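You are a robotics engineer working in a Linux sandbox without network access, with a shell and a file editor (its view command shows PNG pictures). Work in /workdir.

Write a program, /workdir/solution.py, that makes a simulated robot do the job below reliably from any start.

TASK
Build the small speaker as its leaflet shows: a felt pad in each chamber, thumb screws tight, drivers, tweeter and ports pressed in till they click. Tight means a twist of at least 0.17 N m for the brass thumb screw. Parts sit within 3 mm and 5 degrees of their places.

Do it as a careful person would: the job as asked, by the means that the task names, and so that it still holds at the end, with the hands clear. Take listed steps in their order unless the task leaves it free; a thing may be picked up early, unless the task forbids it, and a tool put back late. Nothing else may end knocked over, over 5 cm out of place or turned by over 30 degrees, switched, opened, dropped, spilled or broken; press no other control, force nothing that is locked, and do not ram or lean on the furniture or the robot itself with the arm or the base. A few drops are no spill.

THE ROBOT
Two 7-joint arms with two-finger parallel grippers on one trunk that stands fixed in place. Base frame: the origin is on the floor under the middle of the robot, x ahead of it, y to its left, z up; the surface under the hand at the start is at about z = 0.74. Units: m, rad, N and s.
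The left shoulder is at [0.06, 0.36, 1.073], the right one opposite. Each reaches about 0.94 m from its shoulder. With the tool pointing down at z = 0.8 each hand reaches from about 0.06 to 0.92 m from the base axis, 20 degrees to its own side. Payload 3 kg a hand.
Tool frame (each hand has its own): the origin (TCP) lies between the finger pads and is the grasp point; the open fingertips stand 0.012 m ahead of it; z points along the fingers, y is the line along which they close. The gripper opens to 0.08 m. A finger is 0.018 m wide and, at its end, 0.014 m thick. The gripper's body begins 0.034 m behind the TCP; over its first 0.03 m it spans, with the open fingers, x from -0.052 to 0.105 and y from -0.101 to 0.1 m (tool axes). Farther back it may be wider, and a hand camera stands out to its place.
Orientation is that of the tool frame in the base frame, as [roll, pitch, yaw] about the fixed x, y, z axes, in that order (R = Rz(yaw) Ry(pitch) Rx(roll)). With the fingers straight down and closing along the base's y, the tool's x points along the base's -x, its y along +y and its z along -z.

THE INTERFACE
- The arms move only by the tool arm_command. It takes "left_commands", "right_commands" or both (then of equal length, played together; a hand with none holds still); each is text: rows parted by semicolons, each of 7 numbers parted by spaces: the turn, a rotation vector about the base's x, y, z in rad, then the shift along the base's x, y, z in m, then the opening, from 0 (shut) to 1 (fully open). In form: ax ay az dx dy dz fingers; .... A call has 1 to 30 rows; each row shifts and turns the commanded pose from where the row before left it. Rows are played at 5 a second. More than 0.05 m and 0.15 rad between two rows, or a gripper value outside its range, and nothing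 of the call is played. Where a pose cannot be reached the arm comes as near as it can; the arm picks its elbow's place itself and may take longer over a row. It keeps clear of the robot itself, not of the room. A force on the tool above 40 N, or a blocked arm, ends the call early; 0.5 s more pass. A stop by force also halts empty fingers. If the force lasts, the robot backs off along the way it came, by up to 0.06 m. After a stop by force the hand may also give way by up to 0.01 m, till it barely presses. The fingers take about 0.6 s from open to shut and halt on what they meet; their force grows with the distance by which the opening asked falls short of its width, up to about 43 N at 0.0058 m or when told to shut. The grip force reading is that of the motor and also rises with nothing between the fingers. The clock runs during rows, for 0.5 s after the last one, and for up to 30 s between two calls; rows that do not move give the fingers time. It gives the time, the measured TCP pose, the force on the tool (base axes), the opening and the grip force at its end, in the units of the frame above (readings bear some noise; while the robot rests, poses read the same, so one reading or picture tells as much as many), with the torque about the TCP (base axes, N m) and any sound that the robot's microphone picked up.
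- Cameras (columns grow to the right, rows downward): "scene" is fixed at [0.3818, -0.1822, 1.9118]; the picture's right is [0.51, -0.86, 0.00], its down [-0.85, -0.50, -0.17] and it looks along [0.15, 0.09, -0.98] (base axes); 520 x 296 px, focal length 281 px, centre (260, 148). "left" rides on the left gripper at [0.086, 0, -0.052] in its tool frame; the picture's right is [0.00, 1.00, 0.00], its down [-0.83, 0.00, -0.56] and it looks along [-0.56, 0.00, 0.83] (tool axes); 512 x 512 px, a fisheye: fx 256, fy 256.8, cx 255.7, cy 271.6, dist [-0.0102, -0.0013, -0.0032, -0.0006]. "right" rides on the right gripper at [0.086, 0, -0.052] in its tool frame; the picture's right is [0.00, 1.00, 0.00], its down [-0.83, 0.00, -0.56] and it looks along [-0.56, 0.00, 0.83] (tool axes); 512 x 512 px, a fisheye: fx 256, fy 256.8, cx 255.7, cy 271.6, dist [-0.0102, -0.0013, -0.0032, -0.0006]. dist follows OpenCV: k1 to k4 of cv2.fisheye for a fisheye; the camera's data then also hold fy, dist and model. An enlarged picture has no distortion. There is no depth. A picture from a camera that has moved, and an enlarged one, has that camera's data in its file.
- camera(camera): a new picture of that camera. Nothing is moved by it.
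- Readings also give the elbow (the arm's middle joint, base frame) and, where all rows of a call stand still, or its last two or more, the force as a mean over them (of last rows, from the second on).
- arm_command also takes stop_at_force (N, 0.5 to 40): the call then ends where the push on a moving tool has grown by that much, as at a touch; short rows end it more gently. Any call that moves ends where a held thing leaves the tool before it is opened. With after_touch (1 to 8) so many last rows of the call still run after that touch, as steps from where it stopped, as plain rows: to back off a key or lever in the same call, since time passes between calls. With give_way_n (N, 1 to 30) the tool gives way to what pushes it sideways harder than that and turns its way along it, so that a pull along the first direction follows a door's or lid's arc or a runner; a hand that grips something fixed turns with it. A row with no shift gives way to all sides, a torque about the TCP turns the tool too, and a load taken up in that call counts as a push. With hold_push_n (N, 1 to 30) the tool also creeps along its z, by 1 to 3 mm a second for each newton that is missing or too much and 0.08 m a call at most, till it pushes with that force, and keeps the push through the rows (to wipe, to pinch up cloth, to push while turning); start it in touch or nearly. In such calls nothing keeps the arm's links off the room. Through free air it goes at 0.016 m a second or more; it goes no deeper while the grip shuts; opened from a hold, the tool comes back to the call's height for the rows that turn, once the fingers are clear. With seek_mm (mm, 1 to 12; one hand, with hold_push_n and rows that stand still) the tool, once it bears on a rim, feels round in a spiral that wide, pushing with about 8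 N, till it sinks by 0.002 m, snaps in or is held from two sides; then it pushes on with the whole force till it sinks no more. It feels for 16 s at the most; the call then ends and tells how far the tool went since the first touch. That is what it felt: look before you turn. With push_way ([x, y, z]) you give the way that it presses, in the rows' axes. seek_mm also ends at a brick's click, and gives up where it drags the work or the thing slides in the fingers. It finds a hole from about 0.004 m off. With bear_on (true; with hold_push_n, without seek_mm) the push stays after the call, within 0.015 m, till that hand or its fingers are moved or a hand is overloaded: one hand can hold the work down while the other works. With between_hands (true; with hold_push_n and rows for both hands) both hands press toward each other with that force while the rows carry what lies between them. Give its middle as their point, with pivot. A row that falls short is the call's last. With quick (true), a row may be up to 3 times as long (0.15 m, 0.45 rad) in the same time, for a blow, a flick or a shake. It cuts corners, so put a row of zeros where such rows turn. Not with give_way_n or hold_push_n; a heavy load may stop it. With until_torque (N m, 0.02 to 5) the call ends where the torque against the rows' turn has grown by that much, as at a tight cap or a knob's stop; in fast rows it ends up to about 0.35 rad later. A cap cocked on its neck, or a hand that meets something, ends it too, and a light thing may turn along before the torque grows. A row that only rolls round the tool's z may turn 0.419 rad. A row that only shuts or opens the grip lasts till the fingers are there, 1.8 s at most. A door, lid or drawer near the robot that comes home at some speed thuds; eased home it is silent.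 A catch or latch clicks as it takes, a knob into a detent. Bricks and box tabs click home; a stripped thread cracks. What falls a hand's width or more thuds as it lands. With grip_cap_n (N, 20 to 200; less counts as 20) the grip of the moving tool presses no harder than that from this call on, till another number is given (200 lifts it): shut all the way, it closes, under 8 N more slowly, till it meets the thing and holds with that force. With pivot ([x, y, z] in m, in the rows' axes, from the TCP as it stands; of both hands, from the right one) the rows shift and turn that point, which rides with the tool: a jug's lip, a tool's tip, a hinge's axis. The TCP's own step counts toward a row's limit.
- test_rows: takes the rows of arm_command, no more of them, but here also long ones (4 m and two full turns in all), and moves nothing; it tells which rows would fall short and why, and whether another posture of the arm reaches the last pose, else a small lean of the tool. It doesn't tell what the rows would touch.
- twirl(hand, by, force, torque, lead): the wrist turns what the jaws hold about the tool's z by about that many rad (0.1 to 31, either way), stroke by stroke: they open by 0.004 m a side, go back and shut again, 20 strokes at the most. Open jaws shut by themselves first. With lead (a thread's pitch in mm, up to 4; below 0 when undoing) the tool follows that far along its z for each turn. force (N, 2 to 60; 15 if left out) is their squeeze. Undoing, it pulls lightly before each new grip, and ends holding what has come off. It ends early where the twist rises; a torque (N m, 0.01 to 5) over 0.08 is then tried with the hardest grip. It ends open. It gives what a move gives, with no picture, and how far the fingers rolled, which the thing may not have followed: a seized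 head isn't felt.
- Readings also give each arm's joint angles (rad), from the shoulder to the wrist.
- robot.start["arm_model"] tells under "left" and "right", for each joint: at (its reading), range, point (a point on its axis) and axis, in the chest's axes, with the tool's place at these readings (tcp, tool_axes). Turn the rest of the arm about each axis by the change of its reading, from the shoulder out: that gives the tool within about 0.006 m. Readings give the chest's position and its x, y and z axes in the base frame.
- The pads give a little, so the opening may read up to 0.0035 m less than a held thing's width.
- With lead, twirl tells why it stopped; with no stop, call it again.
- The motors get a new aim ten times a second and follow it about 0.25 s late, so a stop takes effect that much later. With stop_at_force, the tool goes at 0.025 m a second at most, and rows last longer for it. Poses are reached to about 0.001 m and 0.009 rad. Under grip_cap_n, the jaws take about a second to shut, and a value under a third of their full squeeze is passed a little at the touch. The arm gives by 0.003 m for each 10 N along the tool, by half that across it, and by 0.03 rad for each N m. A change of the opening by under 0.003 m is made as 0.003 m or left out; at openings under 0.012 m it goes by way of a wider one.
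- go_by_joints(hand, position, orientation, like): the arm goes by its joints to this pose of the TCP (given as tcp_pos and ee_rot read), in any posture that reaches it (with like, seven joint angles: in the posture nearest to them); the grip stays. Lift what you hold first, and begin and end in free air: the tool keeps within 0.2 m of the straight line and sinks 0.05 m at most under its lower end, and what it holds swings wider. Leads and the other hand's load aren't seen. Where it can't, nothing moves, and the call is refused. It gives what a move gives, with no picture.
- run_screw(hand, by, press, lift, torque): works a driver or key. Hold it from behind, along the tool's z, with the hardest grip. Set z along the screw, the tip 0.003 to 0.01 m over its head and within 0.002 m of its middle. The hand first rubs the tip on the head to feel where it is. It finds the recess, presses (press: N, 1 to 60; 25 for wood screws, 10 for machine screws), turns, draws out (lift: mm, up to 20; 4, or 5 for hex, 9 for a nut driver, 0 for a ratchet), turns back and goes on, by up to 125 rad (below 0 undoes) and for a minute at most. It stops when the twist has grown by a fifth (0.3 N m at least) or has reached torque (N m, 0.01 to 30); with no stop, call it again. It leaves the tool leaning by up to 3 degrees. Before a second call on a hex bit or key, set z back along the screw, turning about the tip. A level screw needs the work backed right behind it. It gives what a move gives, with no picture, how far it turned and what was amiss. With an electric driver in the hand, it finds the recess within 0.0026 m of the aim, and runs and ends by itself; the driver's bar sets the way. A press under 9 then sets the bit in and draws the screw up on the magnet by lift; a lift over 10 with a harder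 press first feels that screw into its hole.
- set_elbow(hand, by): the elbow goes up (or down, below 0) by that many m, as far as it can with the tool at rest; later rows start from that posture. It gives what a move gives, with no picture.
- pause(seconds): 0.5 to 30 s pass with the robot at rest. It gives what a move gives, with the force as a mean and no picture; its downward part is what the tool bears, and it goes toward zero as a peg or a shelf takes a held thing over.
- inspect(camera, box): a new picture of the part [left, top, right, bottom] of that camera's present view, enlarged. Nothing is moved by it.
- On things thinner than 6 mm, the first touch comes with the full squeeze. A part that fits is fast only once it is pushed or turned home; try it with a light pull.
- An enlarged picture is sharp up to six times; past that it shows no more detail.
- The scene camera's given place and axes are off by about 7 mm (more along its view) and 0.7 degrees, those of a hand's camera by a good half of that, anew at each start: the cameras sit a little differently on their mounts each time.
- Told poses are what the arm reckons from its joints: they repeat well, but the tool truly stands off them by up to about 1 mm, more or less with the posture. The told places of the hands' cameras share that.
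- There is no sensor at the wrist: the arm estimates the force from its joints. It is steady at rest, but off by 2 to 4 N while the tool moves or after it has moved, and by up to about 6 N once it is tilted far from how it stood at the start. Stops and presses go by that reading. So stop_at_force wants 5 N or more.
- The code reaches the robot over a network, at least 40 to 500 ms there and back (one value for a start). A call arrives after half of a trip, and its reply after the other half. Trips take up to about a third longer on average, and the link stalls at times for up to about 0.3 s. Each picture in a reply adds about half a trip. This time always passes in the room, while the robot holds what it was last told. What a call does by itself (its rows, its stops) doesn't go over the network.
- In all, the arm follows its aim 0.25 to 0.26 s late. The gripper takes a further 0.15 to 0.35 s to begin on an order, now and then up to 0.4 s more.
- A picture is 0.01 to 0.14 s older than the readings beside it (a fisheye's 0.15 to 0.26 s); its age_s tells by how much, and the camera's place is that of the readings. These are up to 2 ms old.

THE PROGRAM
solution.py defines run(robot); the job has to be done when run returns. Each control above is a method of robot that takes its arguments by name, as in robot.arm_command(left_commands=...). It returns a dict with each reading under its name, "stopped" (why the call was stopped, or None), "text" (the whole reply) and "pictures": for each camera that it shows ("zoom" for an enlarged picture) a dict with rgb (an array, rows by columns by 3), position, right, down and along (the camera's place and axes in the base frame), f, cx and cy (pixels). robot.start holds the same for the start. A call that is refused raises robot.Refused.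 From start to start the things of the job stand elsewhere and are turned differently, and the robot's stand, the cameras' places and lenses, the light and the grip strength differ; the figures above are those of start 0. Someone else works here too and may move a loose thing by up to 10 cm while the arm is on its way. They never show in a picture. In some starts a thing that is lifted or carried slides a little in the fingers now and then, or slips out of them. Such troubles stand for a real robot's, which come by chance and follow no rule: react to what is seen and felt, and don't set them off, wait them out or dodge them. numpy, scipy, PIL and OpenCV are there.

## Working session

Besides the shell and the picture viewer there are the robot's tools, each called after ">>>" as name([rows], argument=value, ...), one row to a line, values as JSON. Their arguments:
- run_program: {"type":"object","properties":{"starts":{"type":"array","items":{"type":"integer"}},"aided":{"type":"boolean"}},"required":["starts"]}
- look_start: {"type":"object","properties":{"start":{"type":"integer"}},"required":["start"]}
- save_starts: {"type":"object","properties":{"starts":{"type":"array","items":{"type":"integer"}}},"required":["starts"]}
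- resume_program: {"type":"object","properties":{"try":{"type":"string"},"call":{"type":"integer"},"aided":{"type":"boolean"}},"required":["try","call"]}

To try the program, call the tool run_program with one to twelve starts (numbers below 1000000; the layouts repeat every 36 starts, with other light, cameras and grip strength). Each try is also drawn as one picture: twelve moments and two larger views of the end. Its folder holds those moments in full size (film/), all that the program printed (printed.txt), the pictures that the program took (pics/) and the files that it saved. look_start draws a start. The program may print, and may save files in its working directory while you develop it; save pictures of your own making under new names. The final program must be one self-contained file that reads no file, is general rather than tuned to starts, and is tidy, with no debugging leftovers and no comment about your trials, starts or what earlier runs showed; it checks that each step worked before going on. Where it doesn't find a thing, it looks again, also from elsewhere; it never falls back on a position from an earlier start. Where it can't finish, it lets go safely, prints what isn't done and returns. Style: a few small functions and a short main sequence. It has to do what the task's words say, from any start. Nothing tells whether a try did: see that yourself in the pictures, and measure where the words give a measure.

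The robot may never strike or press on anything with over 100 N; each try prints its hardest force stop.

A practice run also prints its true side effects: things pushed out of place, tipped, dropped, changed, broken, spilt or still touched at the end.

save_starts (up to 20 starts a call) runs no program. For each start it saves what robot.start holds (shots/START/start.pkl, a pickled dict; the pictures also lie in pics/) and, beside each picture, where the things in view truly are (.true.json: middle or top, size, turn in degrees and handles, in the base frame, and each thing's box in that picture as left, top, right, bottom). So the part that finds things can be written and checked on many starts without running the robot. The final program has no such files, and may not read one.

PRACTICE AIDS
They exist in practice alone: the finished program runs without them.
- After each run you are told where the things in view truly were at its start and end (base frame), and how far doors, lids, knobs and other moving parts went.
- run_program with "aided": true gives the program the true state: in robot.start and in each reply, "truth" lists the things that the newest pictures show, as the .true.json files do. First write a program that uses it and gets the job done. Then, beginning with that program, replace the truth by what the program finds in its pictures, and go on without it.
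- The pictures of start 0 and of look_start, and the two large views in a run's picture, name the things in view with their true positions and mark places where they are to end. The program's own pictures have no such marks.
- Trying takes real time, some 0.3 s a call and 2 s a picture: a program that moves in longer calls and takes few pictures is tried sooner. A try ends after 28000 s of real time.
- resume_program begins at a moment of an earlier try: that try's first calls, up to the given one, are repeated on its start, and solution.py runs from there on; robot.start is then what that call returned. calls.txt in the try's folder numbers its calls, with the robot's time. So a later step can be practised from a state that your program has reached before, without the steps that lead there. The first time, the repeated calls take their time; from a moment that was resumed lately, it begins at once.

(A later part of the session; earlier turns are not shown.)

```bash
cd /workdir && cat src/d_kinds.py src/e_arm.py
```

```text
# ---------------------------------------------------------------- kinds of things
# A thing's frame lies in its top, with z up as it sits in the speaker.

# How freely a fit may shift and turn a thing that lies flat, that lies anyhow, and that is in the fingers.
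FLAT, FREE, HELD = np.array([[1, 1, 0.05, 0.02, 0.02, 1], [1, 1, 1, 1, 1, 1], [1, 0.3, 1, 0.1, 1, 0.01]])

# G is the tool's pose in the part's frame and jaws the opening before the grip.
# With a final grip the part can be put in its seat.
Grip = namedtuple('Grip', 'G width jaws final cost')


def pinches(T, width, depth, yaws, leans, final=False, play=0.02):
    """Grips on the origin of T, which lies this deep ahead of the TCP."""
    return [Grip(T @ backed(tool(0, yaw, np.radians(lean)), depth), width, min(width + play, 0.08),
                 final and lean > -25, final * abs(lean) / 115) for lean in leans for yaw in yaws]


class Round:
    """A turned part. Its profile lists (stuff, z, radius, z, radius) for each piece; at tilts it can rest."""

    def __init__(self, name, profile, tilts, head, stem=None, good=0.45):
        self.name, self.profile, self.tilts, self.good, self.turns = name, profile, np.radians(tilts), good, compass(24)
        self.pieces = [(stuff, np.r_[circle(a, ra), circle(b, rb)]) for stuff, a, ra, b, rb in profile]
        self.points = np.vstack([hoop for _, ends in self.pieces for hoop in np.linspace(*np.split(ends, 2), 6)])
        self.length = -self.points[:, 2].min()
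        self.holds = [head, stem, (0.005 - self.length, stem[1])] if stem else [head]  # (z, width) of the places to grip it
        self.middle = -UP * self.length / 2
        self.size = np.linalg.norm(self.points - self.middle, axis=1).max()
        self.grips = pinches(frame(UP * head[0]), head[1], 0.006, self.turns, range(-50, 41, 10), True)
        if stem:
            self.grips += pinches(frame(UP * stem[0]), stem[1], 0.004, self.turns, range(150, 301, 15))

    def fit(self, views, T, free, about=None, ground=0):
        """The best pose near T, and how well it agrees with the views."""
        middle = at(T, self.middle)
        about = frame(middle) if about is None else about
        patches = [Patch(v, middle, self.size * 1.2 + 0.008, ground) for v in views]
        steps = free * (free > 0.25) * np.repeat([0.003, 0.003 / self.size], 3)
        moved = nudged(T, climb(lambda x: sum(p.score(self.pieces, nudged(T, x, about)) for p in patches), steps), about)
        agree, seen, area = np.array([(0, 0, 2)] + [p.tally(self.pieces, moved) for p in patches]).T
        return frame(moved[:3, 3], rot(swing(T[:3, 2], moved[:3, 2])) @ T[:3, :3]), agree.sum() / max(seen.sum(), 0.6 * area.max())

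    def outline(self, T, eye):
        """The rims and flanks of the part at T that can be seen from the eye, as an edge model."""
        eye, rims = at(inv(T), eye), np.array([piece[1:] for piece in self.profile]).reshape(-1, 2)
        edges = [ring(0, 0, z, r, 0, n=36) for z, r in rims]
        for _, a, ra, b, rb in self.profile:
            if a - b > 0.003 and abs(graze := (rb + (ra - rb) / (a - b) * (eye[2] - b)) / np.hypot(*eye[:2])) < 1:
                for out in (rot(UP * (heading(eye) + side * np.arccos(graze))) @ X for side in (1, -1)):
                    edges.append(line(out * ra + UP * a, out * rb + UP * b, step=0.002))
        edges = np.vstack(edges)
        x, y, z = np.linspace(edges[:, :3], edges[:, :3] + 0.07 * unit(eye - edges[:, :3]), 71)[1:].T
        return turned(edges[(np.hypot(x, y) > np.interp(z, *rims[::-1].T, 0, 0) - 0.0002).all(1)], T)

    def guesses(self, views, plane, half):
        """Likely poses on a level plane, or sunk into a hole in it."""
        points = grid(shifted(plane, UP * self.length * 0.4), half, 0.003)
        likeness, total = 0, 1e-6
        for view in views:
            signs, clear = view.signs(points, blur=15)
            like = np.max([signs.get(stuff, -clear) for stuff, _ in self.pieces], 0).clip(0)
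            likeness, total = likeness + like * view.worth(points) ** 2, total + clear * view.worth(points) ** 2
        near, far = (cv2.GaussianBlur(likeness / total, (0, 0), k * self.size / 0.003) for k in (0.4, 1.2))
        for i in peaks(near - far - 0.04, 16, 5):
            spot = np.r_[points[i][:2], plane[2, 3]]
            for tilt in self.tilts:
                for yaw in compass(8 if np.sin(tilt) > 0.2 else 1):
                    T = level(0, 0, 0, yaw) @ frame(turn=Y * tilt) @ frame(-self.middle)
                    yield shifted(T, spot - UP * at(T, self.points)[:, 2].min())
            if spot[2] > TABLE + 0.02:
                yield frame(spot + UP * 0.014)


class Plate:
    """A thing with straight edges, in a box from low to high. Its faces list the ways that it may lie:
    the turn from upright, the height of its top face over the ground, and that face's edges."""

    def __init__(self, name, low, high, edges, faces=None, grips=(), good=0.55, shade='light', shown=0.6):
        self.name, self.edges, self.grips, self.good, self.shade, self.shown = name, edges, list(grips), good, shade, shown
        self.low, self.high, self.points, self.turns, self.tilts = low, high, block(low, high), compass(2), [0]
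        self.holds = []
        self.middle, self.size, self.length = np.add(low, high) / 2, dist(low, high) / 2, -low[2]
        self.faces = faces or [(frame(), self.length, edges)]

    def fit(self, views, T, free, about=None, ground=0):
        about = frame(at(T, self.middle)) if about is None else about
        spread = free * np.repeat([0.008, 0.008 / self.size], 3)
        x, share = fit_edges(views, self.edges, lambda x: nudged(T, x, about), spread, 0.005, self.shade, self.shown)
        return nudged(T, x, about), share

    def guesses(self, views, plane, half):
        for lying, height, edges in self.faces:
            yaws = np.arange(0, PI, 0.003 / self.size)
            for T in sweep(views, edges, shifted(plane, UP * height), half, yaws, self.shade):
                yield T @ lying


def brace_edges():
    corners = np.array([[0.0455, 0.038], [0.0515, 0.032]])
    half = np.r_[corners, corners[::-1] * [1, -1]]
    outline = np.insert(np.r_[half, -half], 1, 0, axis=1) - UP * 0.038
    edges = [turned(ring(0, 0, 0.0045, 0.02, 0), frame(-UP * 0.038, X * side * PI / 2)) for side in (1, -1)]
    for a, b in zip(outline, np.roll(outline, -1, 0)):
        out = unit(np.cross(b - a, Y))
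        edges += [line(a + side * 0.0045, b + side * 0.0045, face=unit(0.5 * side + out), step=0.006) for side in (Y, -Y)]
        edges += [line(end - Y * 0.003, end + Y * 0.003, face=out, step=0.0014) for end in (a, b)]
    return np.vstack(edges)


def brace_grips():
    """Across its top edge, or from either face through the window."""
    grips = pinches(frame(-UP * 0.006), 0.009, 0, compass(2), range(-20, 31, 10), True)
    for x, side in product((0.036, -0.036), (1, -1)):
        grips += pinches(frame((x, 0, -0.038), X * side * PI / 2), 0.0315, 0.009, (PI / 2, -PI / 2), (0, 15), play=0.014)
    return grips


SCREW_SEATS = [(x * 0.131, y * 0.041) for x, y in ((1, 1), (1, -1), (-1, -1), (-1, 1))]
HOLES = [(0, 0.0215), (0.074, 0.029), (-0.074, 0.029), (0.1275, 0.016), (-0.1275, 0.016)]  # place, gasket radius

CABINET = Plate('cabinet', (-0.16, -0.07, -0.1), (0.16, 0.07, 0), np.vstack(
    [ring(x, y, -0.012, 0.0028) for x, y in SCREW_SEATS]
    + [oblong(0.1426, 0.0527, -0.012, 1, cut=0.026), oblong(0.1531, 0.0632, 0, 1, wall=-1),
       oblong(0.1531, 0.0632, -0.012, -1, wall=-1)]), good=0.72, shown=0.4,
    faces=[(frame(), 0.1, np.vstack([oblong(0.15, 0.06, 0, 0) + RED, oblong(0.145, 0.055, 0, 0) + RED, oblong(0.162, 0.072, 0, 0) - RED]
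                                    + [ring(x, y, 0, 0.005, 0) - RED / 2 for x, y in SCREW_SEATS]))])
BAFFLE = Plate('baffle', (-0.152, -0.062, -0.012), (0.152, 0.062, 0), np.vstack(
    [ring(x, y, 0, 0.003) for x, y in SCREW_SEATS] + [ring(x, 0, 0, r) for x, r in HOLES]
    + [oblong(0.152, 0.062, 0, -1, step=0.007)]), shown=0.3, grips=[
    grip for x in (0.0329, -0.0329)
    for grip in pinches(frame((x, 0, -0.005)), 0.034, 0.006, (PI / 2, -PI / 2), range(-20, 31, 5), True, 0.012)])
BRACE = Plate('brace', (-0.0515, -0.0045, -0.076), (0.0515, 0.0045, 0), brace_edges(), grips=brace_grips(), good=0.45, faces=[
    (frame(), 0.085, oblong(0.0455, 0.0045, 0, -1, cut=0)),
    (frame((0, -0.038, -0.0045), X * PI / 2), 0.009, np.r_[oblong(0.0515, 0.038, 0, -1), ring(0, 0, 0, 0.02)])])
HOLDER = Plate('holder', (-0.085, -0.0425, -0.025), (0.085, 0.0425, 0), oblong(0.085, 0.0425, 0, -1), good=0.75)
LEAFLET = Plate('leaflet', (-0.21, 0, 0), (0.21, 0.002, 0.002), np.vstack(
    [line(-X * 0.21, X * 0.21, Y, step=0.008)] + [line(s * 0.21, s * 0.21 + [0, -0.05, 0.1], s) for s in (X, -X)]),
    good=0.45, shade='warmth')

FELT = Round('felt pad', [('grey', 0, 0.027, 0, 0.027), ('black', 0, 0.027, -0.02, 0.027)],
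             (0, 90), head=(-0.01, 0.054), good=0.65)
SCREW = Round('thumb screw', [('brass', 0, 0.0105, -0.011, 0.0105), ('brass', -0.011, 0.0065, -0.0148, 0.0065),
                              ('brass', -0.0148, 0.0024, -0.031, 0.0024)],
              (90, 69, 180), head=(-0.005, 0.022), stem=(-0.0265, 0.005), good=0.55)
DRIVER = Round('driver', [('brass', 0.001, 0.019, 0.001, 0.019), ('black', 0, 0.03, -0.01, 0.03),
                          ('black', -0.01, 0.025, -0.029, 0.02), ('black', -0.029, 0.022, -0.043, 0.022)],
               (0, 76, 180), head=(-0.005, 0.06), stem=(-0.036, 0.044))
TWEETER = Round('tweeter', [('black', 0.0005, 0.0117, 0.0005, 0.0117), ('mirror', 0, 0.0215, 0, 0.0215),
                            ('mirror', -0.001, 0.023, -0.009, 0.023), ('mirror', -0.009, 0.0225, -0.009, 0.0225),
                            ('mirror', -0.009, 0.016, -0.0265, 0.016), ('mirror', -0.0265, 0.0155, -0.0265, 0.0155)],
                (0, 67, 180), head=(-0.005, 0.046), stem=(-0.024, 0.033), good=0.7)
PORT = Round('port', [('black', 0, 0.0152, -0.0006, 0.0165), ('black', -0.0006, 0.0165, -0.0092, 0.0165),
                      ('black', -0.0092, 0.0121, -0.0515, 0.011), ('black', -0.0515, 0.0095, -0.0515, 0.0095)],
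             (83, 0, 180), head=(-0.004, 0.034), stem=(-0.033, 0.024), good=0.72)


def distinct(kind, found):
    """Of (merit, pose) pairs that lie at one place only the best; best first."""
    kept = []
    for merit, T in sorted(found, key=lambda pair: -pair[0]):
        if all(dist(at(T, kind.middle), at(other, kind.middle)) > max(0.02, kind.size / 2) for _, other in kept):
            kept.append((merit, T))
    return kept


def find(kind, views, plane, half):
    """All that looks like this kind on a level plane, as (merit, pose), best first."""
    return distinct(kind, [kind.fit(best_views(views, at(T, kind.middle)), T, FLAT, ground=plane[2, 3])[::-1]
                           for T in kind.guesses(views, plane, half)])


# ---------------------------------------------------------------- the arms

STILL = [np.zeros(6)] * 2


@lru_cache(None)
def hand(jaws):
    """Points on a hand with its jaws this far open, one cloud for each convex piece, fingers first."""
    finger = (((-0.009, 0, -0.006), (0.009, 0.014, 0.012)), ((-0.011, 0.005, -0.02), (0.011, 0.02, -0.006)),
              ((-0.012, 0.012, -0.034), (0.012, 0.026, -0.02)))
    return [(block(low, high, 0.005) + Y * jaws / 2) * [1, side, 1] for low, high in finger for side in (1, -1)] + [
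        block((-0.022, -0.102, -0.05), (0.022, 0.102, -0.034)), block((-0.034, -0.102, -0.1), (0.034, 0.102, -0.05), 0.012),
        block((-0.054, -0.018, -0.1), (-0.03, 0.018, -0.046)), block((0.02, -0.018, -0.1), (0.075, 0.018, -0.06)),
        block((0.073, -0.018, -0.09), (0.11, 0.018, -0.038)),
        np.vstack([circle(z, 0.085, 48) for z in np.linspace(-0.1, -0.25, 8)])]


@lru_cache(None)
def whole_hand(jaws):
    return np.vstack(hand(jaws))


class Chain:
    """The joints of one arm."""
    REST = np.array([0, 0.2, 0, 1.9, 0, 1.0, -0.8])
    PULL = np.array([0.05, 0.05, 0.4, 0.05, 0.15, 0.05, 0.01])

    def __init__(self, start, side):
        model = start['arm_model'][side]
        chest = frame(start['chest position'], np.array(start['chest axes']).T)
        self.zero = np.array(model['at'])
        self.points, self.axes = at(chest, model['point']), unit(np.array(model['axis']) @ chest[:3, :3].T)
        self.tcp = chest @ frame(model['tcp'], np.array(model['tool_axes']).T)
        self.low, self.high = (np.array(model['range']) + [0.12, -0.12]).T
        self.low[3], self.low[6], self.high[6] = 0.65, self.low[6] + 0.28, self.high[6] - 0.28

    def forward(self, q):
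        T, points, axes = np.eye(4), [], []
        for point, axis, turn in zip(self.points, self.axes, q - self.zero):
            points.append(at(T, point))
            axes.append(T[:3, :3] @ axis)
            R = rot(axis * turn)
            T = T @ frame(point - R @ point, R)
        return T @ self.tcp, np.array(points), np.array(axes)

    def stretch(self, goal):
        """The distance from the shoulder to the wrist."""
        x, y, z = at(inv(goal), self.points[0])
        return np.hypot(np.hypot(x, y) - 0.088, z + 0.207)

    def step(self, q, goal, tidy=False):
        """One step of the joints towards the goal, and by how much they missed it.

        It is the least step, as the arm takes it; a tidy one also draws the elbow up and inward."""
        T, points, axes = self.forward(q)
        miss = np.r_[goal[:3, 3] - T[:3, 3], 0.3 * rotvec(goal[:3, :3] @ T[:3, :3].T)]
        J = np.r_[np.cross(axes, T[:3, 3] - points).T, 0.3 * axes.T]
        back = J.T @ np.linalg.inv(J @ J.T + 1e-4 * np.eye(6))
        outward = points[3, 1] - np.clip(points[3, 1], -0.3, 0.3)
        wish = self.PULL * (self.REST - q) - 12 * outward * np.cross(axes, points[3] - points)[:, 1] * (np.arange(7) < 3)
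        dq = back @ miss + tidy * (np.eye(7) - back @ J) @ wish
        return q + dq / max(1, np.abs(dq).max() / 0.4), np.linalg.norm(miss)

    def track(self, q, goal):
        """The posture into which the arm drifts on a straight way to a near goal."""
        for _ in range(4):
            q, _ = self.step(q, goal)
        return q

    def posture(self, goal):
        """The usual posture for a tool pose, and whether that is within easy reach."""
        q = self.REST.copy()
        q[0] = heading(goal[:3, 3] - self.points[0]) * self.axes[0, 2]
        T, _, axes = self.forward(q)
        q[6] += rotvec(goal[:3, :3] @ T[:3, :3].T @ rot(swing(goal[:3, 2], T[:3, 2]))) @ axes[6]
        for k in range(30):
            q, miss = self.step(q, goal, tidy=k < 24)
            q[6] = self.REST[6] + wrap(q[6] - self.REST[6])
            q[:6] = np.clip(q, self.low, self.high)[:6]
        return q, miss < 5e-4 and self.low[6] < q[6] < self.high[6]

    def limbs(self, q):
        """Middles of balls of 0.06 m radius that make up the elbow and the forearm."""
        _, points, axes = self.forward(q)
        elbow, wrist = points[3], points[5]
        return np.array([elbow + 0.06 * axes[3], elbow - 0.06 * axes[3], wrist, wrist + 0.07 * axes[5],
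                         (elbow + 2 * wrist) / 3 + 0.06 * axes[5]])

    def sound(self, q):
        """Whether no joint is at its end, and the upper arm is not twisted over."""
        return abs(q[2]) < 1.2 and (self.low - 0.1 < q).all() and (q < self.high + 0.1).all()

    def turning(self, q, start, goal):
        """The tool's orientation at each share of the way, rolling the way that the wrist can."""
        way = [self.forward(step)[0][:3, :3] for step in np.linspace(q, self.posture(goal)[0], 12)]
        rolled = sum(rotvec(a.T @ b)[2] for a, b in zip(way, way[1:]))
        lean = swing(start[:3, 2], goal[:3, 2])
        roll = rolled + wrap(rotvec((rot(lean) @ start[:3, :3]).T @ goal[:3, :3])[2] - rolled)
        return lambda share: rot(share * lean) @ start[:3, :3] @ rot(UP * share * roll), abs(roll) + np.linalg.norm(lean)


class Arm:
    """One arm. load is the kind of part that it holds, and held that part's pose in the tool's frame."""

    def __init__(self, robot, side):
        self.robot, self.side, self.chain, self.camera = robot, side, Chain(robot.start, side), Camera()
        self.home = tool((0.32, 0.4 if side == 'left' else -0.4, 1.3), PI)
        self.jaws, self.width, self.loose = 0.08, 0, 0.08  # openings: as asked, on the load, and to let it go
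        self.load, self.held, self.let_go_at = None, None, None
        self.note(robot.start)
        self.lens = View(robot.start['pictures'][side], self.camera)
        self.perch = inv(self.T) @ self.lens.told

    def note(self, reply, aim=None):
        """Takes in a reply. aim is the pose that was asked for; it counts if the tool got there."""
        p, euler, self.q, self.opening = (np.array(reply[f'{self.side}_{name}'])
                                          for name in ('tcp_pos', 'ee_rot', 'joint angles', 'opening'))
        self.p, self.T = p, frame(p, Rotation.from_euler('xyz', euler).as_matrix())
        self.stopped, self.text = reply['stopped'], reply['text']
        self.off = np.inf if aim is None or self.stopped else max(dist(aim[:3, 3], p), 0.07 * dist(aim[:3, :3], self.T[:3, :3]))
        self.aim = aim if self.off < 0.003 else self.T

    def call(self, control, aim=None, **arguments):
        try:
            self.note(getattr(self.robot, control)(**arguments), aim)
        except self.robot.Refused as why:
            raise Mishap(f'the {self.side} arm refused: {why}')
        if self.load and self.opening < self.jaws + 0.002:
            raise Mishap(f'the {self.drop().name} slipped out')
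        if self.load and self.opening < self.width - 0.008:
            self.width = float(self.opening)
            raise Mishap(f'the {self.load.name} has shifted in the fingers')

    def drop(self):
        """Notes that the load is no longer held, and where it was."""
        kind, self.load, self.let_go_at = self.load, None, self.T @ self.held
        return kind

    def play(self, steps, aim=None, **options):
        rows = ';'.join(' '.join(f'{v:.6f}' for v in (*step, self.jaws / 0.08)) for step in steps)
        self.call('arm_command', aim, **{self.side + '_commands': rows}, **options)

    def follow(self, poses, pace=0.035, **options):
        """Moves the tool straight from pose to pose."""
        rows = []
        for a, b in zip([self.aim] + poses, poses):
            step = np.r_[rotvec(b[:3, :3] @ a[:3, :3].T), b[:3, 3] - a[:3, 3]]
            n = int(max(np.linalg.norm(step[3:]) / pace, np.linalg.norm(step[:3]) / 0.14)) + 1
            rows += [(step / n, frame(a[:3, 3] + step[3:] * k / n, rot(step[:3] * k / n) @ a[:3, :3])) for k in range(1, n + 1)]
        for k in range(0, len(rows), 29):
            steps, aims = zip(*rows[k:k + 29])
            self.play([*steps, np.zeros(6)], aims[-1], **options)
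            if self.off > 0.02:
                break

    def move(self, *poses):
        """A move through free air, which has to arrive."""
        self.follow(list(poses))
        if 0.003 <= self.off < 0.02:
            self.follow([poses[-1]])
        if self.off > 0.006:
            raise Mishap(f'the {self.side} arm fell short')

    def feel(self, goal, force=8):
        """A slow move that ends at a touch."""
        self.follow([goal], pace=0.003, stop_at_force=force)

    def set_jaws(self, width):
        self.jaws = width
        self.play(STILL, self.aim)

    def grasp(self, kind, T, grip):
        """Shuts the jaws on the part at T, on felt only part of the way. A grip of width 0 takes any width."""
        self.set_jaws(0.6 * (grip.width or grip.jaws - 0.009) if kind is FELT else 0)
        least = max(self.jaws + 0.002, (grip.width - 0.005) * (kind is not FELT))
        if not least < self.opening < (grip.width or 0.07) + 0.003:
            self.set_jaws(grip.jaws)
            raise Mishap(f'the grip on the {kind.name} failed')
        self.load, self.held, self.width = kind, inv(self.T) @ T, float(self.opening)
        self.loose = min((grip.width or grip.jaws) + 0.01, 0.08)

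    def release(self, more=0.0):
        self.drop()
        self.set_jaws(min(self.loose + more, 0.08))
        if self.opening < self.jaws - 0.004:  # the fingers would stay wedged in what stopped them
            self.set_jaws(float(self.opening) - 0.004)

    def go_by_joints(self, posture):
        """Turns the joints straight to the posture, in steps so small that the way is known."""
        for q in np.linspace(self.q, posture, int(np.abs(posture - self.q).max() / 0.6) + 2)[1:]:
            T = self.chain.forward(q)[0]
            self.call('go_by_joints', T, hand=self.side, like=q.tolist(), position=T[:3, 3].tolist(),
                      orientation=Rotation.from_matrix(T[:3, :3]).as_euler('xyz').tolist())

    def shape(self):
        """Points on the hand and its load, in the tool's frame."""
        jaws = self.width if self.load else max(self.jaws, float(self.opening))
        return np.vstack([whole_hand(round(jaws, 3))] + ([at(self.held, self.load.points)] if self.load else []))

    def picture(self, control, name, **arguments):
        """A new view, with the hand blotted out."""
        time.sleep(0.3)
        view = View(getattr(self.robot, control)(camera=self.side, **arguments)['pictures'][name], self.camera)
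        if name == self.side:
            view.clear[415:] = 0
        return view.without(*(at(self.T, piece) for piece in hand(round(float(self.opening), 3))[:6]))

    def look(self):
        """A new view, with the load blotted out too."""
        load = tiles(self.T @ self.held, self.load.points.min(0), self.load.points.max(0)) if self.load else []
        return self.picture('camera', self.side).without(*load)

    def zoom(self, kind, T):
        """A view of the part at T, enlarged if it is a small one."""
        if isinstance(kind, Plate):
            return self.picture('camera', self.side)
        self.lens.told = self.T @ self.perch
        self.lens.settle()
        uv = self.lens.project(at(T, kind.middle) + (kind.size * 1.3 + 0.01) * np.r_[np.eye(3), -np.eye(3)])
        middle, half = uv.mean(0), max(np.ptp(uv, axis=0).max() / 2, 42)
        return self.picture('inspect', 'zoom', box=np.clip(np.r_[middle - half, middle + half], 0, 512).astype(int).tolist())

    def check_load(self):
        """Sees how the part now sits in the fingers, and tells whether it was made out."""
        kind, T = self.load, self.T @ self.held
        if kind is FELT:  # squashed out of shape, and with room to spare in its chamber
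            return True
        view = self.zoom(kind, T)
        if kind in (BRACE, BAFFLE, SCREW):
            moves = [0 * HELD] + [way * size * np.eye(6)[k] for k, size in ((0, 0.006), (2, 0.006), (4, 0.2)) for way in (1, -1)]
            fits = [kind.fit([view], nudged(T, move, self.T), HELD, about=self.T) for move in moves]
            T, merit = max(fits, key=lambda fit: fit[1] + 0.06 * (fit is fits[0]))
        else:
            T, merit = slide(view, kind.outline, T, self.T)
        if merit > 0.55:
            self.held = inv(self.T) @ T
        return merit > 0.55
```

```bash
cd /workdir && cat src/f_bench.py src/g_move.py src/h_look.py
```

```text
# ---------------------------------------------------------------- the bench

CELL = 0.002
MAP = grid(level(0.65, 0, TABLE), (0.55, 0.74), CELL)


def cells(points):
    return np.clip(((points[..., :2] - MAP[0, 0, :2]) / CELL).round(), 0, np.array(MAP.shape[1::-1]) - 1).astype(np.int32)


def under(relief, points):
    return relief[tuple(np.moveaxis(cells(points), -1, 0)[::-1])]


def lift(relief, points):
    """By how much the points would have to rise to clear the relief."""
    return (under(relief, points) - points[..., 2]).max(-1)


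def widened(relief, margin):
    return cv2.dilate(relief, np.ones((2 * round(margin / CELL) + 1,) * 2))


def easel(T):
    """The boxes that enclose a leaflet which leans back from its foot at T."""
    depths = np.r_[0:0.06:0.01, 0.06:0.13:0.02, 0.2]
    return [box for a, b in zip(depths, depths[1:]) for box in tiles(T, (-0.212, -b, 0), (0.212, -a, min(2.05 * b, 0.28)))]


class Bench:
    """What is known about the table and the things on it."""

    def __init__(self, arms):
        self.arms, self.views = arms, []
        self.cabinet, self.closed = None, False  # closed tells that the baffle is on
        self.low, self.high = np.array([0.25, -0.55]), np.array([1.0, 0.5])  # the part of the table in use
        self.clutter = np.zeros(MAP.shape[:2], bool)
        self.blocks = []  # (top frame, half size) of low blocks that things may lie on
        self.tall = []  # boxes round the leaflets
        self.leads = {}  # for each kind, poses where loose parts were seen
        self.fitted = []  # (kind, seat)
        self.in_vain = []  # (name, place) where a hand did not get the part that seemed to lie there

    def other(self, arm):
        return self.arms[arm is self.arms[0]]

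    def bodies(self):
        """All known things as convex clouds; small loose parts count as clutter."""
        bodies = list(self.tall)
        for T, (x, y) in self.blocks:
            bodies += tiles(T, (-x, -y, TABLE - T[2, 3]), (x, y, 0))
        for kind in (BRACE, BAFFLE):
            for T in self.leads.get(kind, []):
                bodies += tiles(T, kind.low, kind.high)
        return bodies + self.speaker()

    def speaker(self):
        if self.cabinet is None:
            return []
        bodies = tiles(self.cabinet, CABINET.low, (0.16, 0.07, 0 if self.closed else FLOOR - RIM))
        for side in (1, -1):
            bodies += tiles(self.cabinet, (-0.16, 0.0613 * side - 0.0087, -0.1), (0.16, 0.0613 * side + 0.0087, 0))
            bodies += tiles(self.cabinet, (0.1513 * side - 0.0087, -0.07, -0.1), (0.1513 * side + 0.0087, 0.07, 0))
        return bodies + self.parts()

    def parts(self):
        """The fitted parts that are in sight."""
        return [at(self.cabinet @ seat, kind.points).clip([-9, -9, RIM if self.closed else FLOOR], 9)
                for kind, seat in self.fitted if (seat[2, 3] > 0) == self.closed and kind is not BAFFLE]

    def relief(self, margin):
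        """The height of all that stands on the table, widened by the margin."""
        relief = np.full(self.clutter.shape, TABLE, np.float32)
        for body in sorted(self.bodies(), key=lambda body: body[:, 2].max()):
            cv2.fillConvexPoly(relief, cv2.convexHull(cells(body)), body[:, 2].max())
        relief[self.clutter & (relief < TABLE + 0.001)] = TABLE + 0.04
        relief[MAP[..., 1] < self.low[1]] = 2
        return widened(relief, margin)

    def masked(self, views, ground=TABLE, height=0.0):
        """The views without the leaflets, the fitted parts and all else that stands higher than this over the ground."""
        bodies = [body.clip([-9, -9, ground], 9) for body in self.bodies() if body[:, 2].max() > ground + height + 0.004]
        return [view.without(*bodies, *self.tall, *self.parts()) for view in views]

    def see_clutter(self, views):
        """Marks what does not look like bare table in any view that shows it."""
        seen, bare = np.zeros((2,) + self.clutter.shape, bool)
        for view in self.masked(views):
            signs, clear = view.signs(MAP + UP * 0.008, blur=30)
            shown = (clear > 0) & (unit(view.eye - MAP)[..., 2] > 0.6)
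            seen, bare = seen | shown, bare | shown & (np.max(list(signs.values()), 0) < 0)
        odd = cv2.morphologyEx((seen & ~bare).astype(np.uint8), cv2.MORPH_OPEN, np.ones((3, 3)))
        self.clutter = np.where(seen, odd > 0, self.clutter)

    def see_edges(self):
        """Finds the table's near edge, and its right edge, where a wall stands."""
        x, y = MAP[0, :, 0], MAP[:, 0, 1]
        off_x = self.clutter[(y > -0.45) & (y < 0.4)].mean(0) > 0.6
        off_y = self.clutter[:, (x > 0.4) & (x < 0.85)].mean(1) > 0.6
        self.low = np.array([x[off_x & (x < 0.4)].max(initial=0.2), y[off_y & (y < -0.45)].max(initial=-0.66)])

    def grounds(self, spot, reach):
        """The level places within reach of the spot that a part may lie on, as (frame, half size)."""
        low, high = np.maximum(spot[:2] - reach, self.low + 0.01), np.minimum(spot[:2] + reach, self.high)
        tops = self.blocks + [(T, BAFFLE.high[:2]) for T in self.leads.get(BAFFLE, [])]
        if self.cabinet is not None:
            tops += [(shifted(self.cabinet, UP * z), CABINET.high[:2]) for z in ((0,) if self.closed else (0, -0.015))]
        table = [(level(*(low + high) / 2, TABLE), (high - low) / 2)] if (high - low > 0.02).all() else []
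        return table + [(T, half) for T, half in tops if (np.abs(at(inv(T), spot)[:2]) < np.add(half, reach)).all()]

    def search(self, kind, views, spot, reach):
        """The loose parts of this kind near the spot, as (merit, pose), best first."""
        found = []
        for plane, half in self.grounds(spot, reach):
            ground = plane[2, 3]
            shown = self.masked(views, ground, 0.4 * kind.length)
            for merit, T in find(kind, shown, plane, half)[:6]:
                askew, better = kind.fit(best_views(shown, at(T, kind.middle)), T, FREE, ground=ground)
                found.append((better - 0.12, askew) if better > merit + 0.12 else (merit, T))
        return distinct(kind, [(merit - self.doubt(kind, T, spot), T) for merit, T in found])

    def doubt(self, kind, T, expected):
        """How much speaks against a loose part lying at T."""
        point, sunk = at(T, kind.middle), max(TABLE - 0.004 - at(T, kind.points)[:, 2].min(), 0)
        in_vain = sum(name == kind.name and dist(point, place) < 0.015 for name, place in self.in_vain)
        outside = (point[:2] < self.low + 0.008).any() or (point[:2] > self.high).any()
        unlikely = point[2] > RIM - 0.02 or (kind is not FELT and point[1] > self.high[1] - 0.11)
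        return 0.12 * in_vain + 0.1 * unlikely - 0.06 * (dist(point, expected) < 0.012) + 30 * sunk + outside

    def free_spots(self):
        """Places on the table with room for a hand all round, that both arms reach."""
        room = cv2.distanceTransform((self.relief(0) < TABLE + 0.001).astype(np.uint8), cv2.DIST_L2, 3) * CELL
        spots = grid(level(0.54, 0, TABLE), (0.12, 0.32), 0.02).reshape(-1, 3)
        merit = np.minimum(under(room, spots), 0.12) - lift(self.relief(0.1), spots[:, None]) - 0.1 * np.abs(spots[:, 1])
        return spots[np.argsort(-merit)]


# ---------------------------------------------------------------- choosing poses and getting there

def options(bench, arm, poses, shapes, costs, slack=0.0, margin=0.003):
    """Yields (cost, index, pose) for the poses that the arm can take, cheapest first.

    shapes gives the points that must stay clear for each pose; to that end it may be raised by up to slack."""
    tight, roomy, ranked = bench.relief(margin), bench.relief(margin + 0.01), []
    for i, (T, shape, cost) in enumerate(zip(poses, shapes, costs)):
        lean, stretch = angle(T[:3, 2], -UP), arm.chain.stretch(T)
        if lean < 1.1 and stretch < 0.718 and dist(at(T, -UP * 0.1), bench.other(arm).home[:3, 3]) > 0.42:
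            points = at(T, shape)
            rise = max(lift(tight, points) + 0.0015, 0)
            cost += 2 * lean + 20 * max(stretch - 0.635, 0) + 0.5 * abs(T[1, 3] - arm.home[1, 3]) + 30 * rise
            cost += 0.6 * (lift(roomy, points) > rise + 0.002) + 0.15 * T[0, 0]
            ranked += [(cost, i, shifted(T, UP * rise))] if rise <= slack else []
    return (option for option in sorted(ranked, key=lambda option: option[:2]) if reaches(arm, option[2], tight))


def limbs_clear(arm, q, relief, room=0.085):
    """Whether the elbow and the forearm keep well clear in this posture."""
    return lift(relief, arm.chain.limbs(q)[:, None] + room * np.r_[np.eye(3), -np.eye(3)]).max() < 0


def reaches(arm, T, relief):
    q, easy = arm.chain.posture(T)
    return easy and limbs_clear(arm, q, relief)


def cheapest(choices, what):
    """choices pairs each arm with its options. Returns the arm, the index and the pose of the best."""
    firsts = [(cost, arm, i, T) for arm, ranked in choices for cost, i, T in islice(ranked, 1)]
    if not firsts:
        raise Mishap(f'no hand gets to {what}')
    return min(firsts, key=lambda first: first[0])[1:]


def route(bench, arm, goal):
    """Corners of the way to the goal. It avoids tall things; with a load, also the speaker and the table's edge."""
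    ends, tall = (arm.aim[:2, 3], goal[:2, 3]), bench.relief(0.12)
    if bench.cabinet is None or dist(*ends) < 0.05:
        return np.array(ends)
    ring = at(bench.cabinet, [(x, y, 0) for x in (-0.21, -0.1, 0, 0.1, 0.21) for y in (-0.12, 0, 0.12) if y or abs(x) > 0.2])
    small = arm.load is not None and arm.load is not BAFFLE

    def cost(corners):
        way = np.vstack([np.linspace(a, b, int(dist(a, b) / 0.01) + 2) for a, b in zip(corners, corners[1:])])
        inside = (np.abs(at(inv(bench.cabinet), np.insert(way, 2, 0, axis=1))[:, :2]) < (0.19, 0.1)).all(1)
        far = np.abs(np.linalg.norm(way - arm.chain.points[0, :2], axis=1) - 0.53) > 0.23
        return (1 + 20 * (far | (under(tall, way) > 0.92)) + 5 * small * (inside | (way[:, 0] < bench.low[0] + 0.09))).sum()

    return min((np.array([ends[0], *via, ends[1]]) for n in range(3) for via in product(ring[:, :2], repeat=n)), key=cost)


def change_posture(bench, arm, goal):
    """Goes by the joints to the usual posture at the goal, with the hand raised till the whole swing is clear."""
    bare, roomy, shape, q = bench.relief(0), bench.relief(0.015), arm.shape(), arm.q
    for up in np.arange(0, 0.28, 0.03):
        start = shifted(arm.aim, UP * up)
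        q, (usual, easy) = arm.chain.track(q, start), arm.chain.posture(shifted(goal, UP * up))
        if easy and all(limbs_clear(arm, step, bare, 0.07) and lift(roomy, at(arm.chain.forward(step)[0], shape)) < -0.01
                        for step in np.linspace(q, usual, 16)[1:]):
            arm.follow([start])
            return arm.go_by_joints(usual)
    raise Mishap(f'the {arm.side} arm has no room to turn')


def glide(bench, arm, poses):
    """Follows the poses. If the arm would drift into a bad posture, it is put into its usual one where that helps most."""
    relief = bench.relief(0)

    def drift(q, ahead):
        postures = islice(accumulate(ahead, arm.chain.track, initial=q), 1, None)
        return list(takewhile(lambda q: arm.chain.sound(q) and limbs_clear(arm, q, relief), postures))

    while len(poses) > 2 and len(postures := drift(arm.q, poses)) < len(poses):
        ways = []
        for n, q in enumerate((postures or [arm.q])[:len(poses) - 2], 1):
            usual, easy = arm.chain.posture(poses[n])
            crowded = dist(poses[n][:3, 3], bench.other(arm).p) < 0.25
            ways += [(-n - len(drift(usual, poses[n:])), crowded, dist(usual, q), n)] * int(easy)
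        if not ways:
            break
        n = min(ways)[-1]
        arm.move(*poses[:n])
        change_posture(bench, arm, poses[n])
        poses = poses[n:]
    arm.move(*poses)


def travel(bench, arm, goal, alone=True):
    """Takes the hand to the goal over all that is in the way; a load is carried low."""
    if alone:
        park(bench, bench.other(arm))
    corners = route(bench, arm, goal)
    lengths = np.r_[0, np.cumsum(np.linalg.norm(np.diff(corners, axis=0), axis=1) + 1e-6)]
    orientation, turn = arm.chain.turning(arm.q, arm.aim, goal)
    shares = np.linspace(0, 1, int(max(lengths[-1] / 0.028, turn / 0.13)) + 2)
    poses = [frame([*(np.interp(s * lengths[-1], lengths, c) for c in corners.T), 0], orientation(s)) for s in shares]
    relief, shape = np.clip(bench.relief(0.025), TABLE + (0.045 if arm.load else 0.11), 1.02), arm.shape()
    heights = np.array([lift(relief, at(T, shape)) + 0.015 for T in poses])
    heights = np.max([heights, np.r_[heights[1:], 0], np.r_[0, heights[:-1]]], 0)
    heights = np.maximum(heights, arm.aim[2, 3] + (goal[2, 3] - arm.aim[2, 3]) * (shares ** 4 if arm.load else shares))
    heights = np.minimum(np.maximum.accumulate(heights), np.maximum.accumulate(heights[::-1])[::-1])
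    off_wall = [max(bench.low[1] + 0.015 - at(T, shape)[:, 1].min(), 0) for T in poses]
    poses = [shifted(T, (0, y, z)) for T, y, z in zip(poses, off_wall, heights)]
    glide(bench, arm, [poses[0], *poses, poses[-1], goal])


def park(bench, arm):
    """Takes the hand out of the other's way; by the joints, if the straight way fails."""
    if dist(arm.p, arm.home[:3, 3]) > 0.02:
        try:
            travel(bench, arm, arm.home, alone=False)
        except Mishap:
            change_posture(bench, arm, arm.home)


# ---------------------------------------------------------------- finding things

def look_from(bench, eye, yaw=PI, arms=None):
    """A view from as near the given place as a hand camera gets."""
    steps = (0, 0.04, -0.04, 0.08, -0.08, 0.12, -0.12, 0.17, -0.17, 0.22, -0.22, 0.28, -0.28, -0.35)
    poses = [tool(eye + (x, y, z - 0.052), yaw) @ frame(-X * 0.086) for x, y, z in product(steps, steps, (0, 0.05))]
    costs = [30 * dist(at(T, (0.086, 0, -0.052)), eye) for T in poses]
    arm, _, T = cheapest([(arm, options(bench, arm, poses, [arm.shape()] * len(poses), costs, margin=0.03))
                          for arm in arms or bench.arms], 'a place to look from')
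    travel(bench, arm, T)
    return arm, arm.look()


def look_round(bench, spot):
    """Three views of the spot from different sides."""
    eye = np.r_[spot[:2], max(spot[2] + 0.2, 0.99)]
    arm, first = look_from(bench, eye - (0.1, 0, 0))
    return [first] + [look_from(bench, eye + (0.01, y, 0), arms=[arm])[1] for y in (0.07, -0.07)]


def survey(bench):
    """Views of the whole table; each survey takes them from other places."""
    shift = np.random.default_rng(len(bench.views)).uniform(-0.04, 0.04, 3) * bool(bench.views)
    views = []
    for arm, (a, b) in zip(bench.arms, ((0.36, 0.1), (-0.36, -0.1))):
        for x, y in ((0.34, a), (0.64, a), (0.64, b), (0.34, b)):
            views.append(look_from(bench, shift + (x, y, 1.1), arms=[arm])[1])
        points = grid(level(0.55, 0, TABLE), (0.2, 0.42), 0.01)
        arm.camera.wood = np.median(np.vstack([v.sample(v.tint, points)[v.sample(v.clear, points) > 0.99] for v in views[-4:]]), 0)
    bench.views = bench.views[-8:] + views
    return views


def calibrate(bench, arm):
    """Finds the cabinet and, from three sides of it, how the camera sits on its mount."""
    middle, outward = bench.cabinet[:3, 3], heading(bench.cabinet[:3, 3] - arm.chain.points[0])
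    views = [look_from(bench, at(tool(middle + UP * 0.13, outward + yaw), (0.07, 0, -0.052)), outward + yaw, [arm])[1]
             for yaw in (3.6, 1.8, 0.1)]
    guess = next(CABINET.guesses(views, level(*middle[:2], TABLE), 0.14), bench.cabinet)

    def place(x, sunk):
        arm.camera.mount = x[3:] + [0, 0, sunk, 0, 0, 0]
        for view in views:
            view.settle()
        return guess @ level(x[0], x[1], 0, x[2])

    spread = [0.02, 0.02, 0.05, 0.004, 0.004, 0.008, 0.004, 0.004, 0.004]
    x, share, sunk = max(((*fit_edges(views, CABINET.edges, lambda x: place(x, sunk), spread, 0.006), sunk)
                          for sunk in (-0.012, -0.006, 0, 0.006)), key=lambda fit: fit[1])
    bench.cabinet = place(x, sunk)
    if share < CABINET.good:
        raise Mishap('the cabinet was not made out')


def best_found(kind, found, n=1):
    if len(found) < n or found[n - 1][0] < kind.good:
        raise Mishap(f'the {kind.name} was not found')
    return [T for _, T in found[:n]]


def learn_bench(bench):
    """Looks the table over and finds the big things on it."""
    bench.cabinet, bench.blocks, bench.tall, bench.leads = None, [], [], {}
    views, table, half = survey(bench), level(0.63, 0, TABLE), (0.38, 0.5)
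    bench.cabinet = next(CABINET.guesses(views, table, half))
    for arm in bench.arms[::-1]:
        calibrate(bench, arm)
    for view in views:
        view.settle()
    for y in (0, 0.7):  # this kit's leaflet and its neighbour's
        leaflet, = best_found(LEAFLET, find(LEAFLET, bench.masked(views), level(0.86, y, TABLE), (0.12, 0.25)))
        bench.tall += easel(level(*leaflet[:2, 3], TABLE, heading(leaflet[:3, 0])))
    bench.high[1] = leaflet[1, 3] - 0.17
    baffle, = best_found(BAFFLE, find(BAFFLE, bench.masked(views), shifted(table, UP * 0.022), half))
    bench.leads[BAFFLE] = [baffle]
    bench.blocks.append((shifted(baffle, -UP * 0.012), (0.048, 0.055)))
    a, b = best_found(BRACE, find(BRACE, bench.masked(views), table, half), 2)
    bench.leads[BRACE] = [a, b]
    bench.blocks.append((level(*(a[:2, 3] + b[:2, 3]) / 2, TABLE + 0.027, heading(a[:3, 0])), (0.065, 0.05)))
    bench.blocks += [(T, HOLDER.high[:2]) for merit, T in find(HOLDER, bench.masked(views), table, half)[:1] if merit > HOLDER.good]
    bench.see_clutter(views)
    bench.see_edges()


def locate(bench, kind):
    """The pose of a loose part of this kind: where one was last seen, or else anywhere on the table."""
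    for doubt in (0, 0, 0.1, 0.2):
        if not bench.leads.get(kind):
            views = survey(bench) if kind in bench.leads else bench.views[-8:]
            found = bench.search(kind, views, np.array([0.6, 0, TABLE]), 0.7)
            bench.leads[kind] = [T for merit, T in found[:5] if merit > kind.good - doubt - 0.1]
        while bench.leads[kind]:
            spot = at(bench.leads[kind].pop(0), kind.middle)
            views = look_round(bench, spot)
            for merit, T in bench.search(kind, views, spot, 0.13):
                middle = at(T, kind.middle)
                if merit > kind.good - doubt and all(dist(middle, at(known, kind.middle)) > 0.015 for known in bench.leads[kind]):
                    bench.see_clutter([view.without(at(T, 1.25 * (kind.points - kind.middle) + kind.middle)) for view in views])
                    bench.clutter[np.linalg.norm(MAP[..., :2] - middle[:2], axis=2) < min(kind.size, 0.04) + 0.006] = False
                    return T
    raise Missing(f'no loose {kind.name} was found')


def sight(bench, arm):
    """Finds the speaker afresh from where the hand is. If it cannot, it looks from higher up and returns False."""
    kind, old = BAFFLE if bench.closed else CABINET, level(*bench.cabinet[:2, 3], RIM, heading(bench.cabinet[:3, 0]))
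    T, merit = kind.fit([arm.look().without(*bench.parts())], old, FLAT)
    if merit > 0.55:
        bench.cabinet = T
        return True
    views = [look_from(bench, old[:3, 3] + UP * 0.24, heading(arm.T[:3, 0]), [arm])[1]]
    guesses = [old, *CABINET.guesses(views, level(*old[:2, 3], TABLE), 0.14)]
    T, merit = max((kind.fit(views, guess, FLAT) for guess in guesses), key=lambda fit: fit[1])
    if merit > 0.55:
        bench.cabinet = T @ level(0, 0, 0, PI * (T[:3, 0] @ old[:3, 0] < 0))
    return False
```

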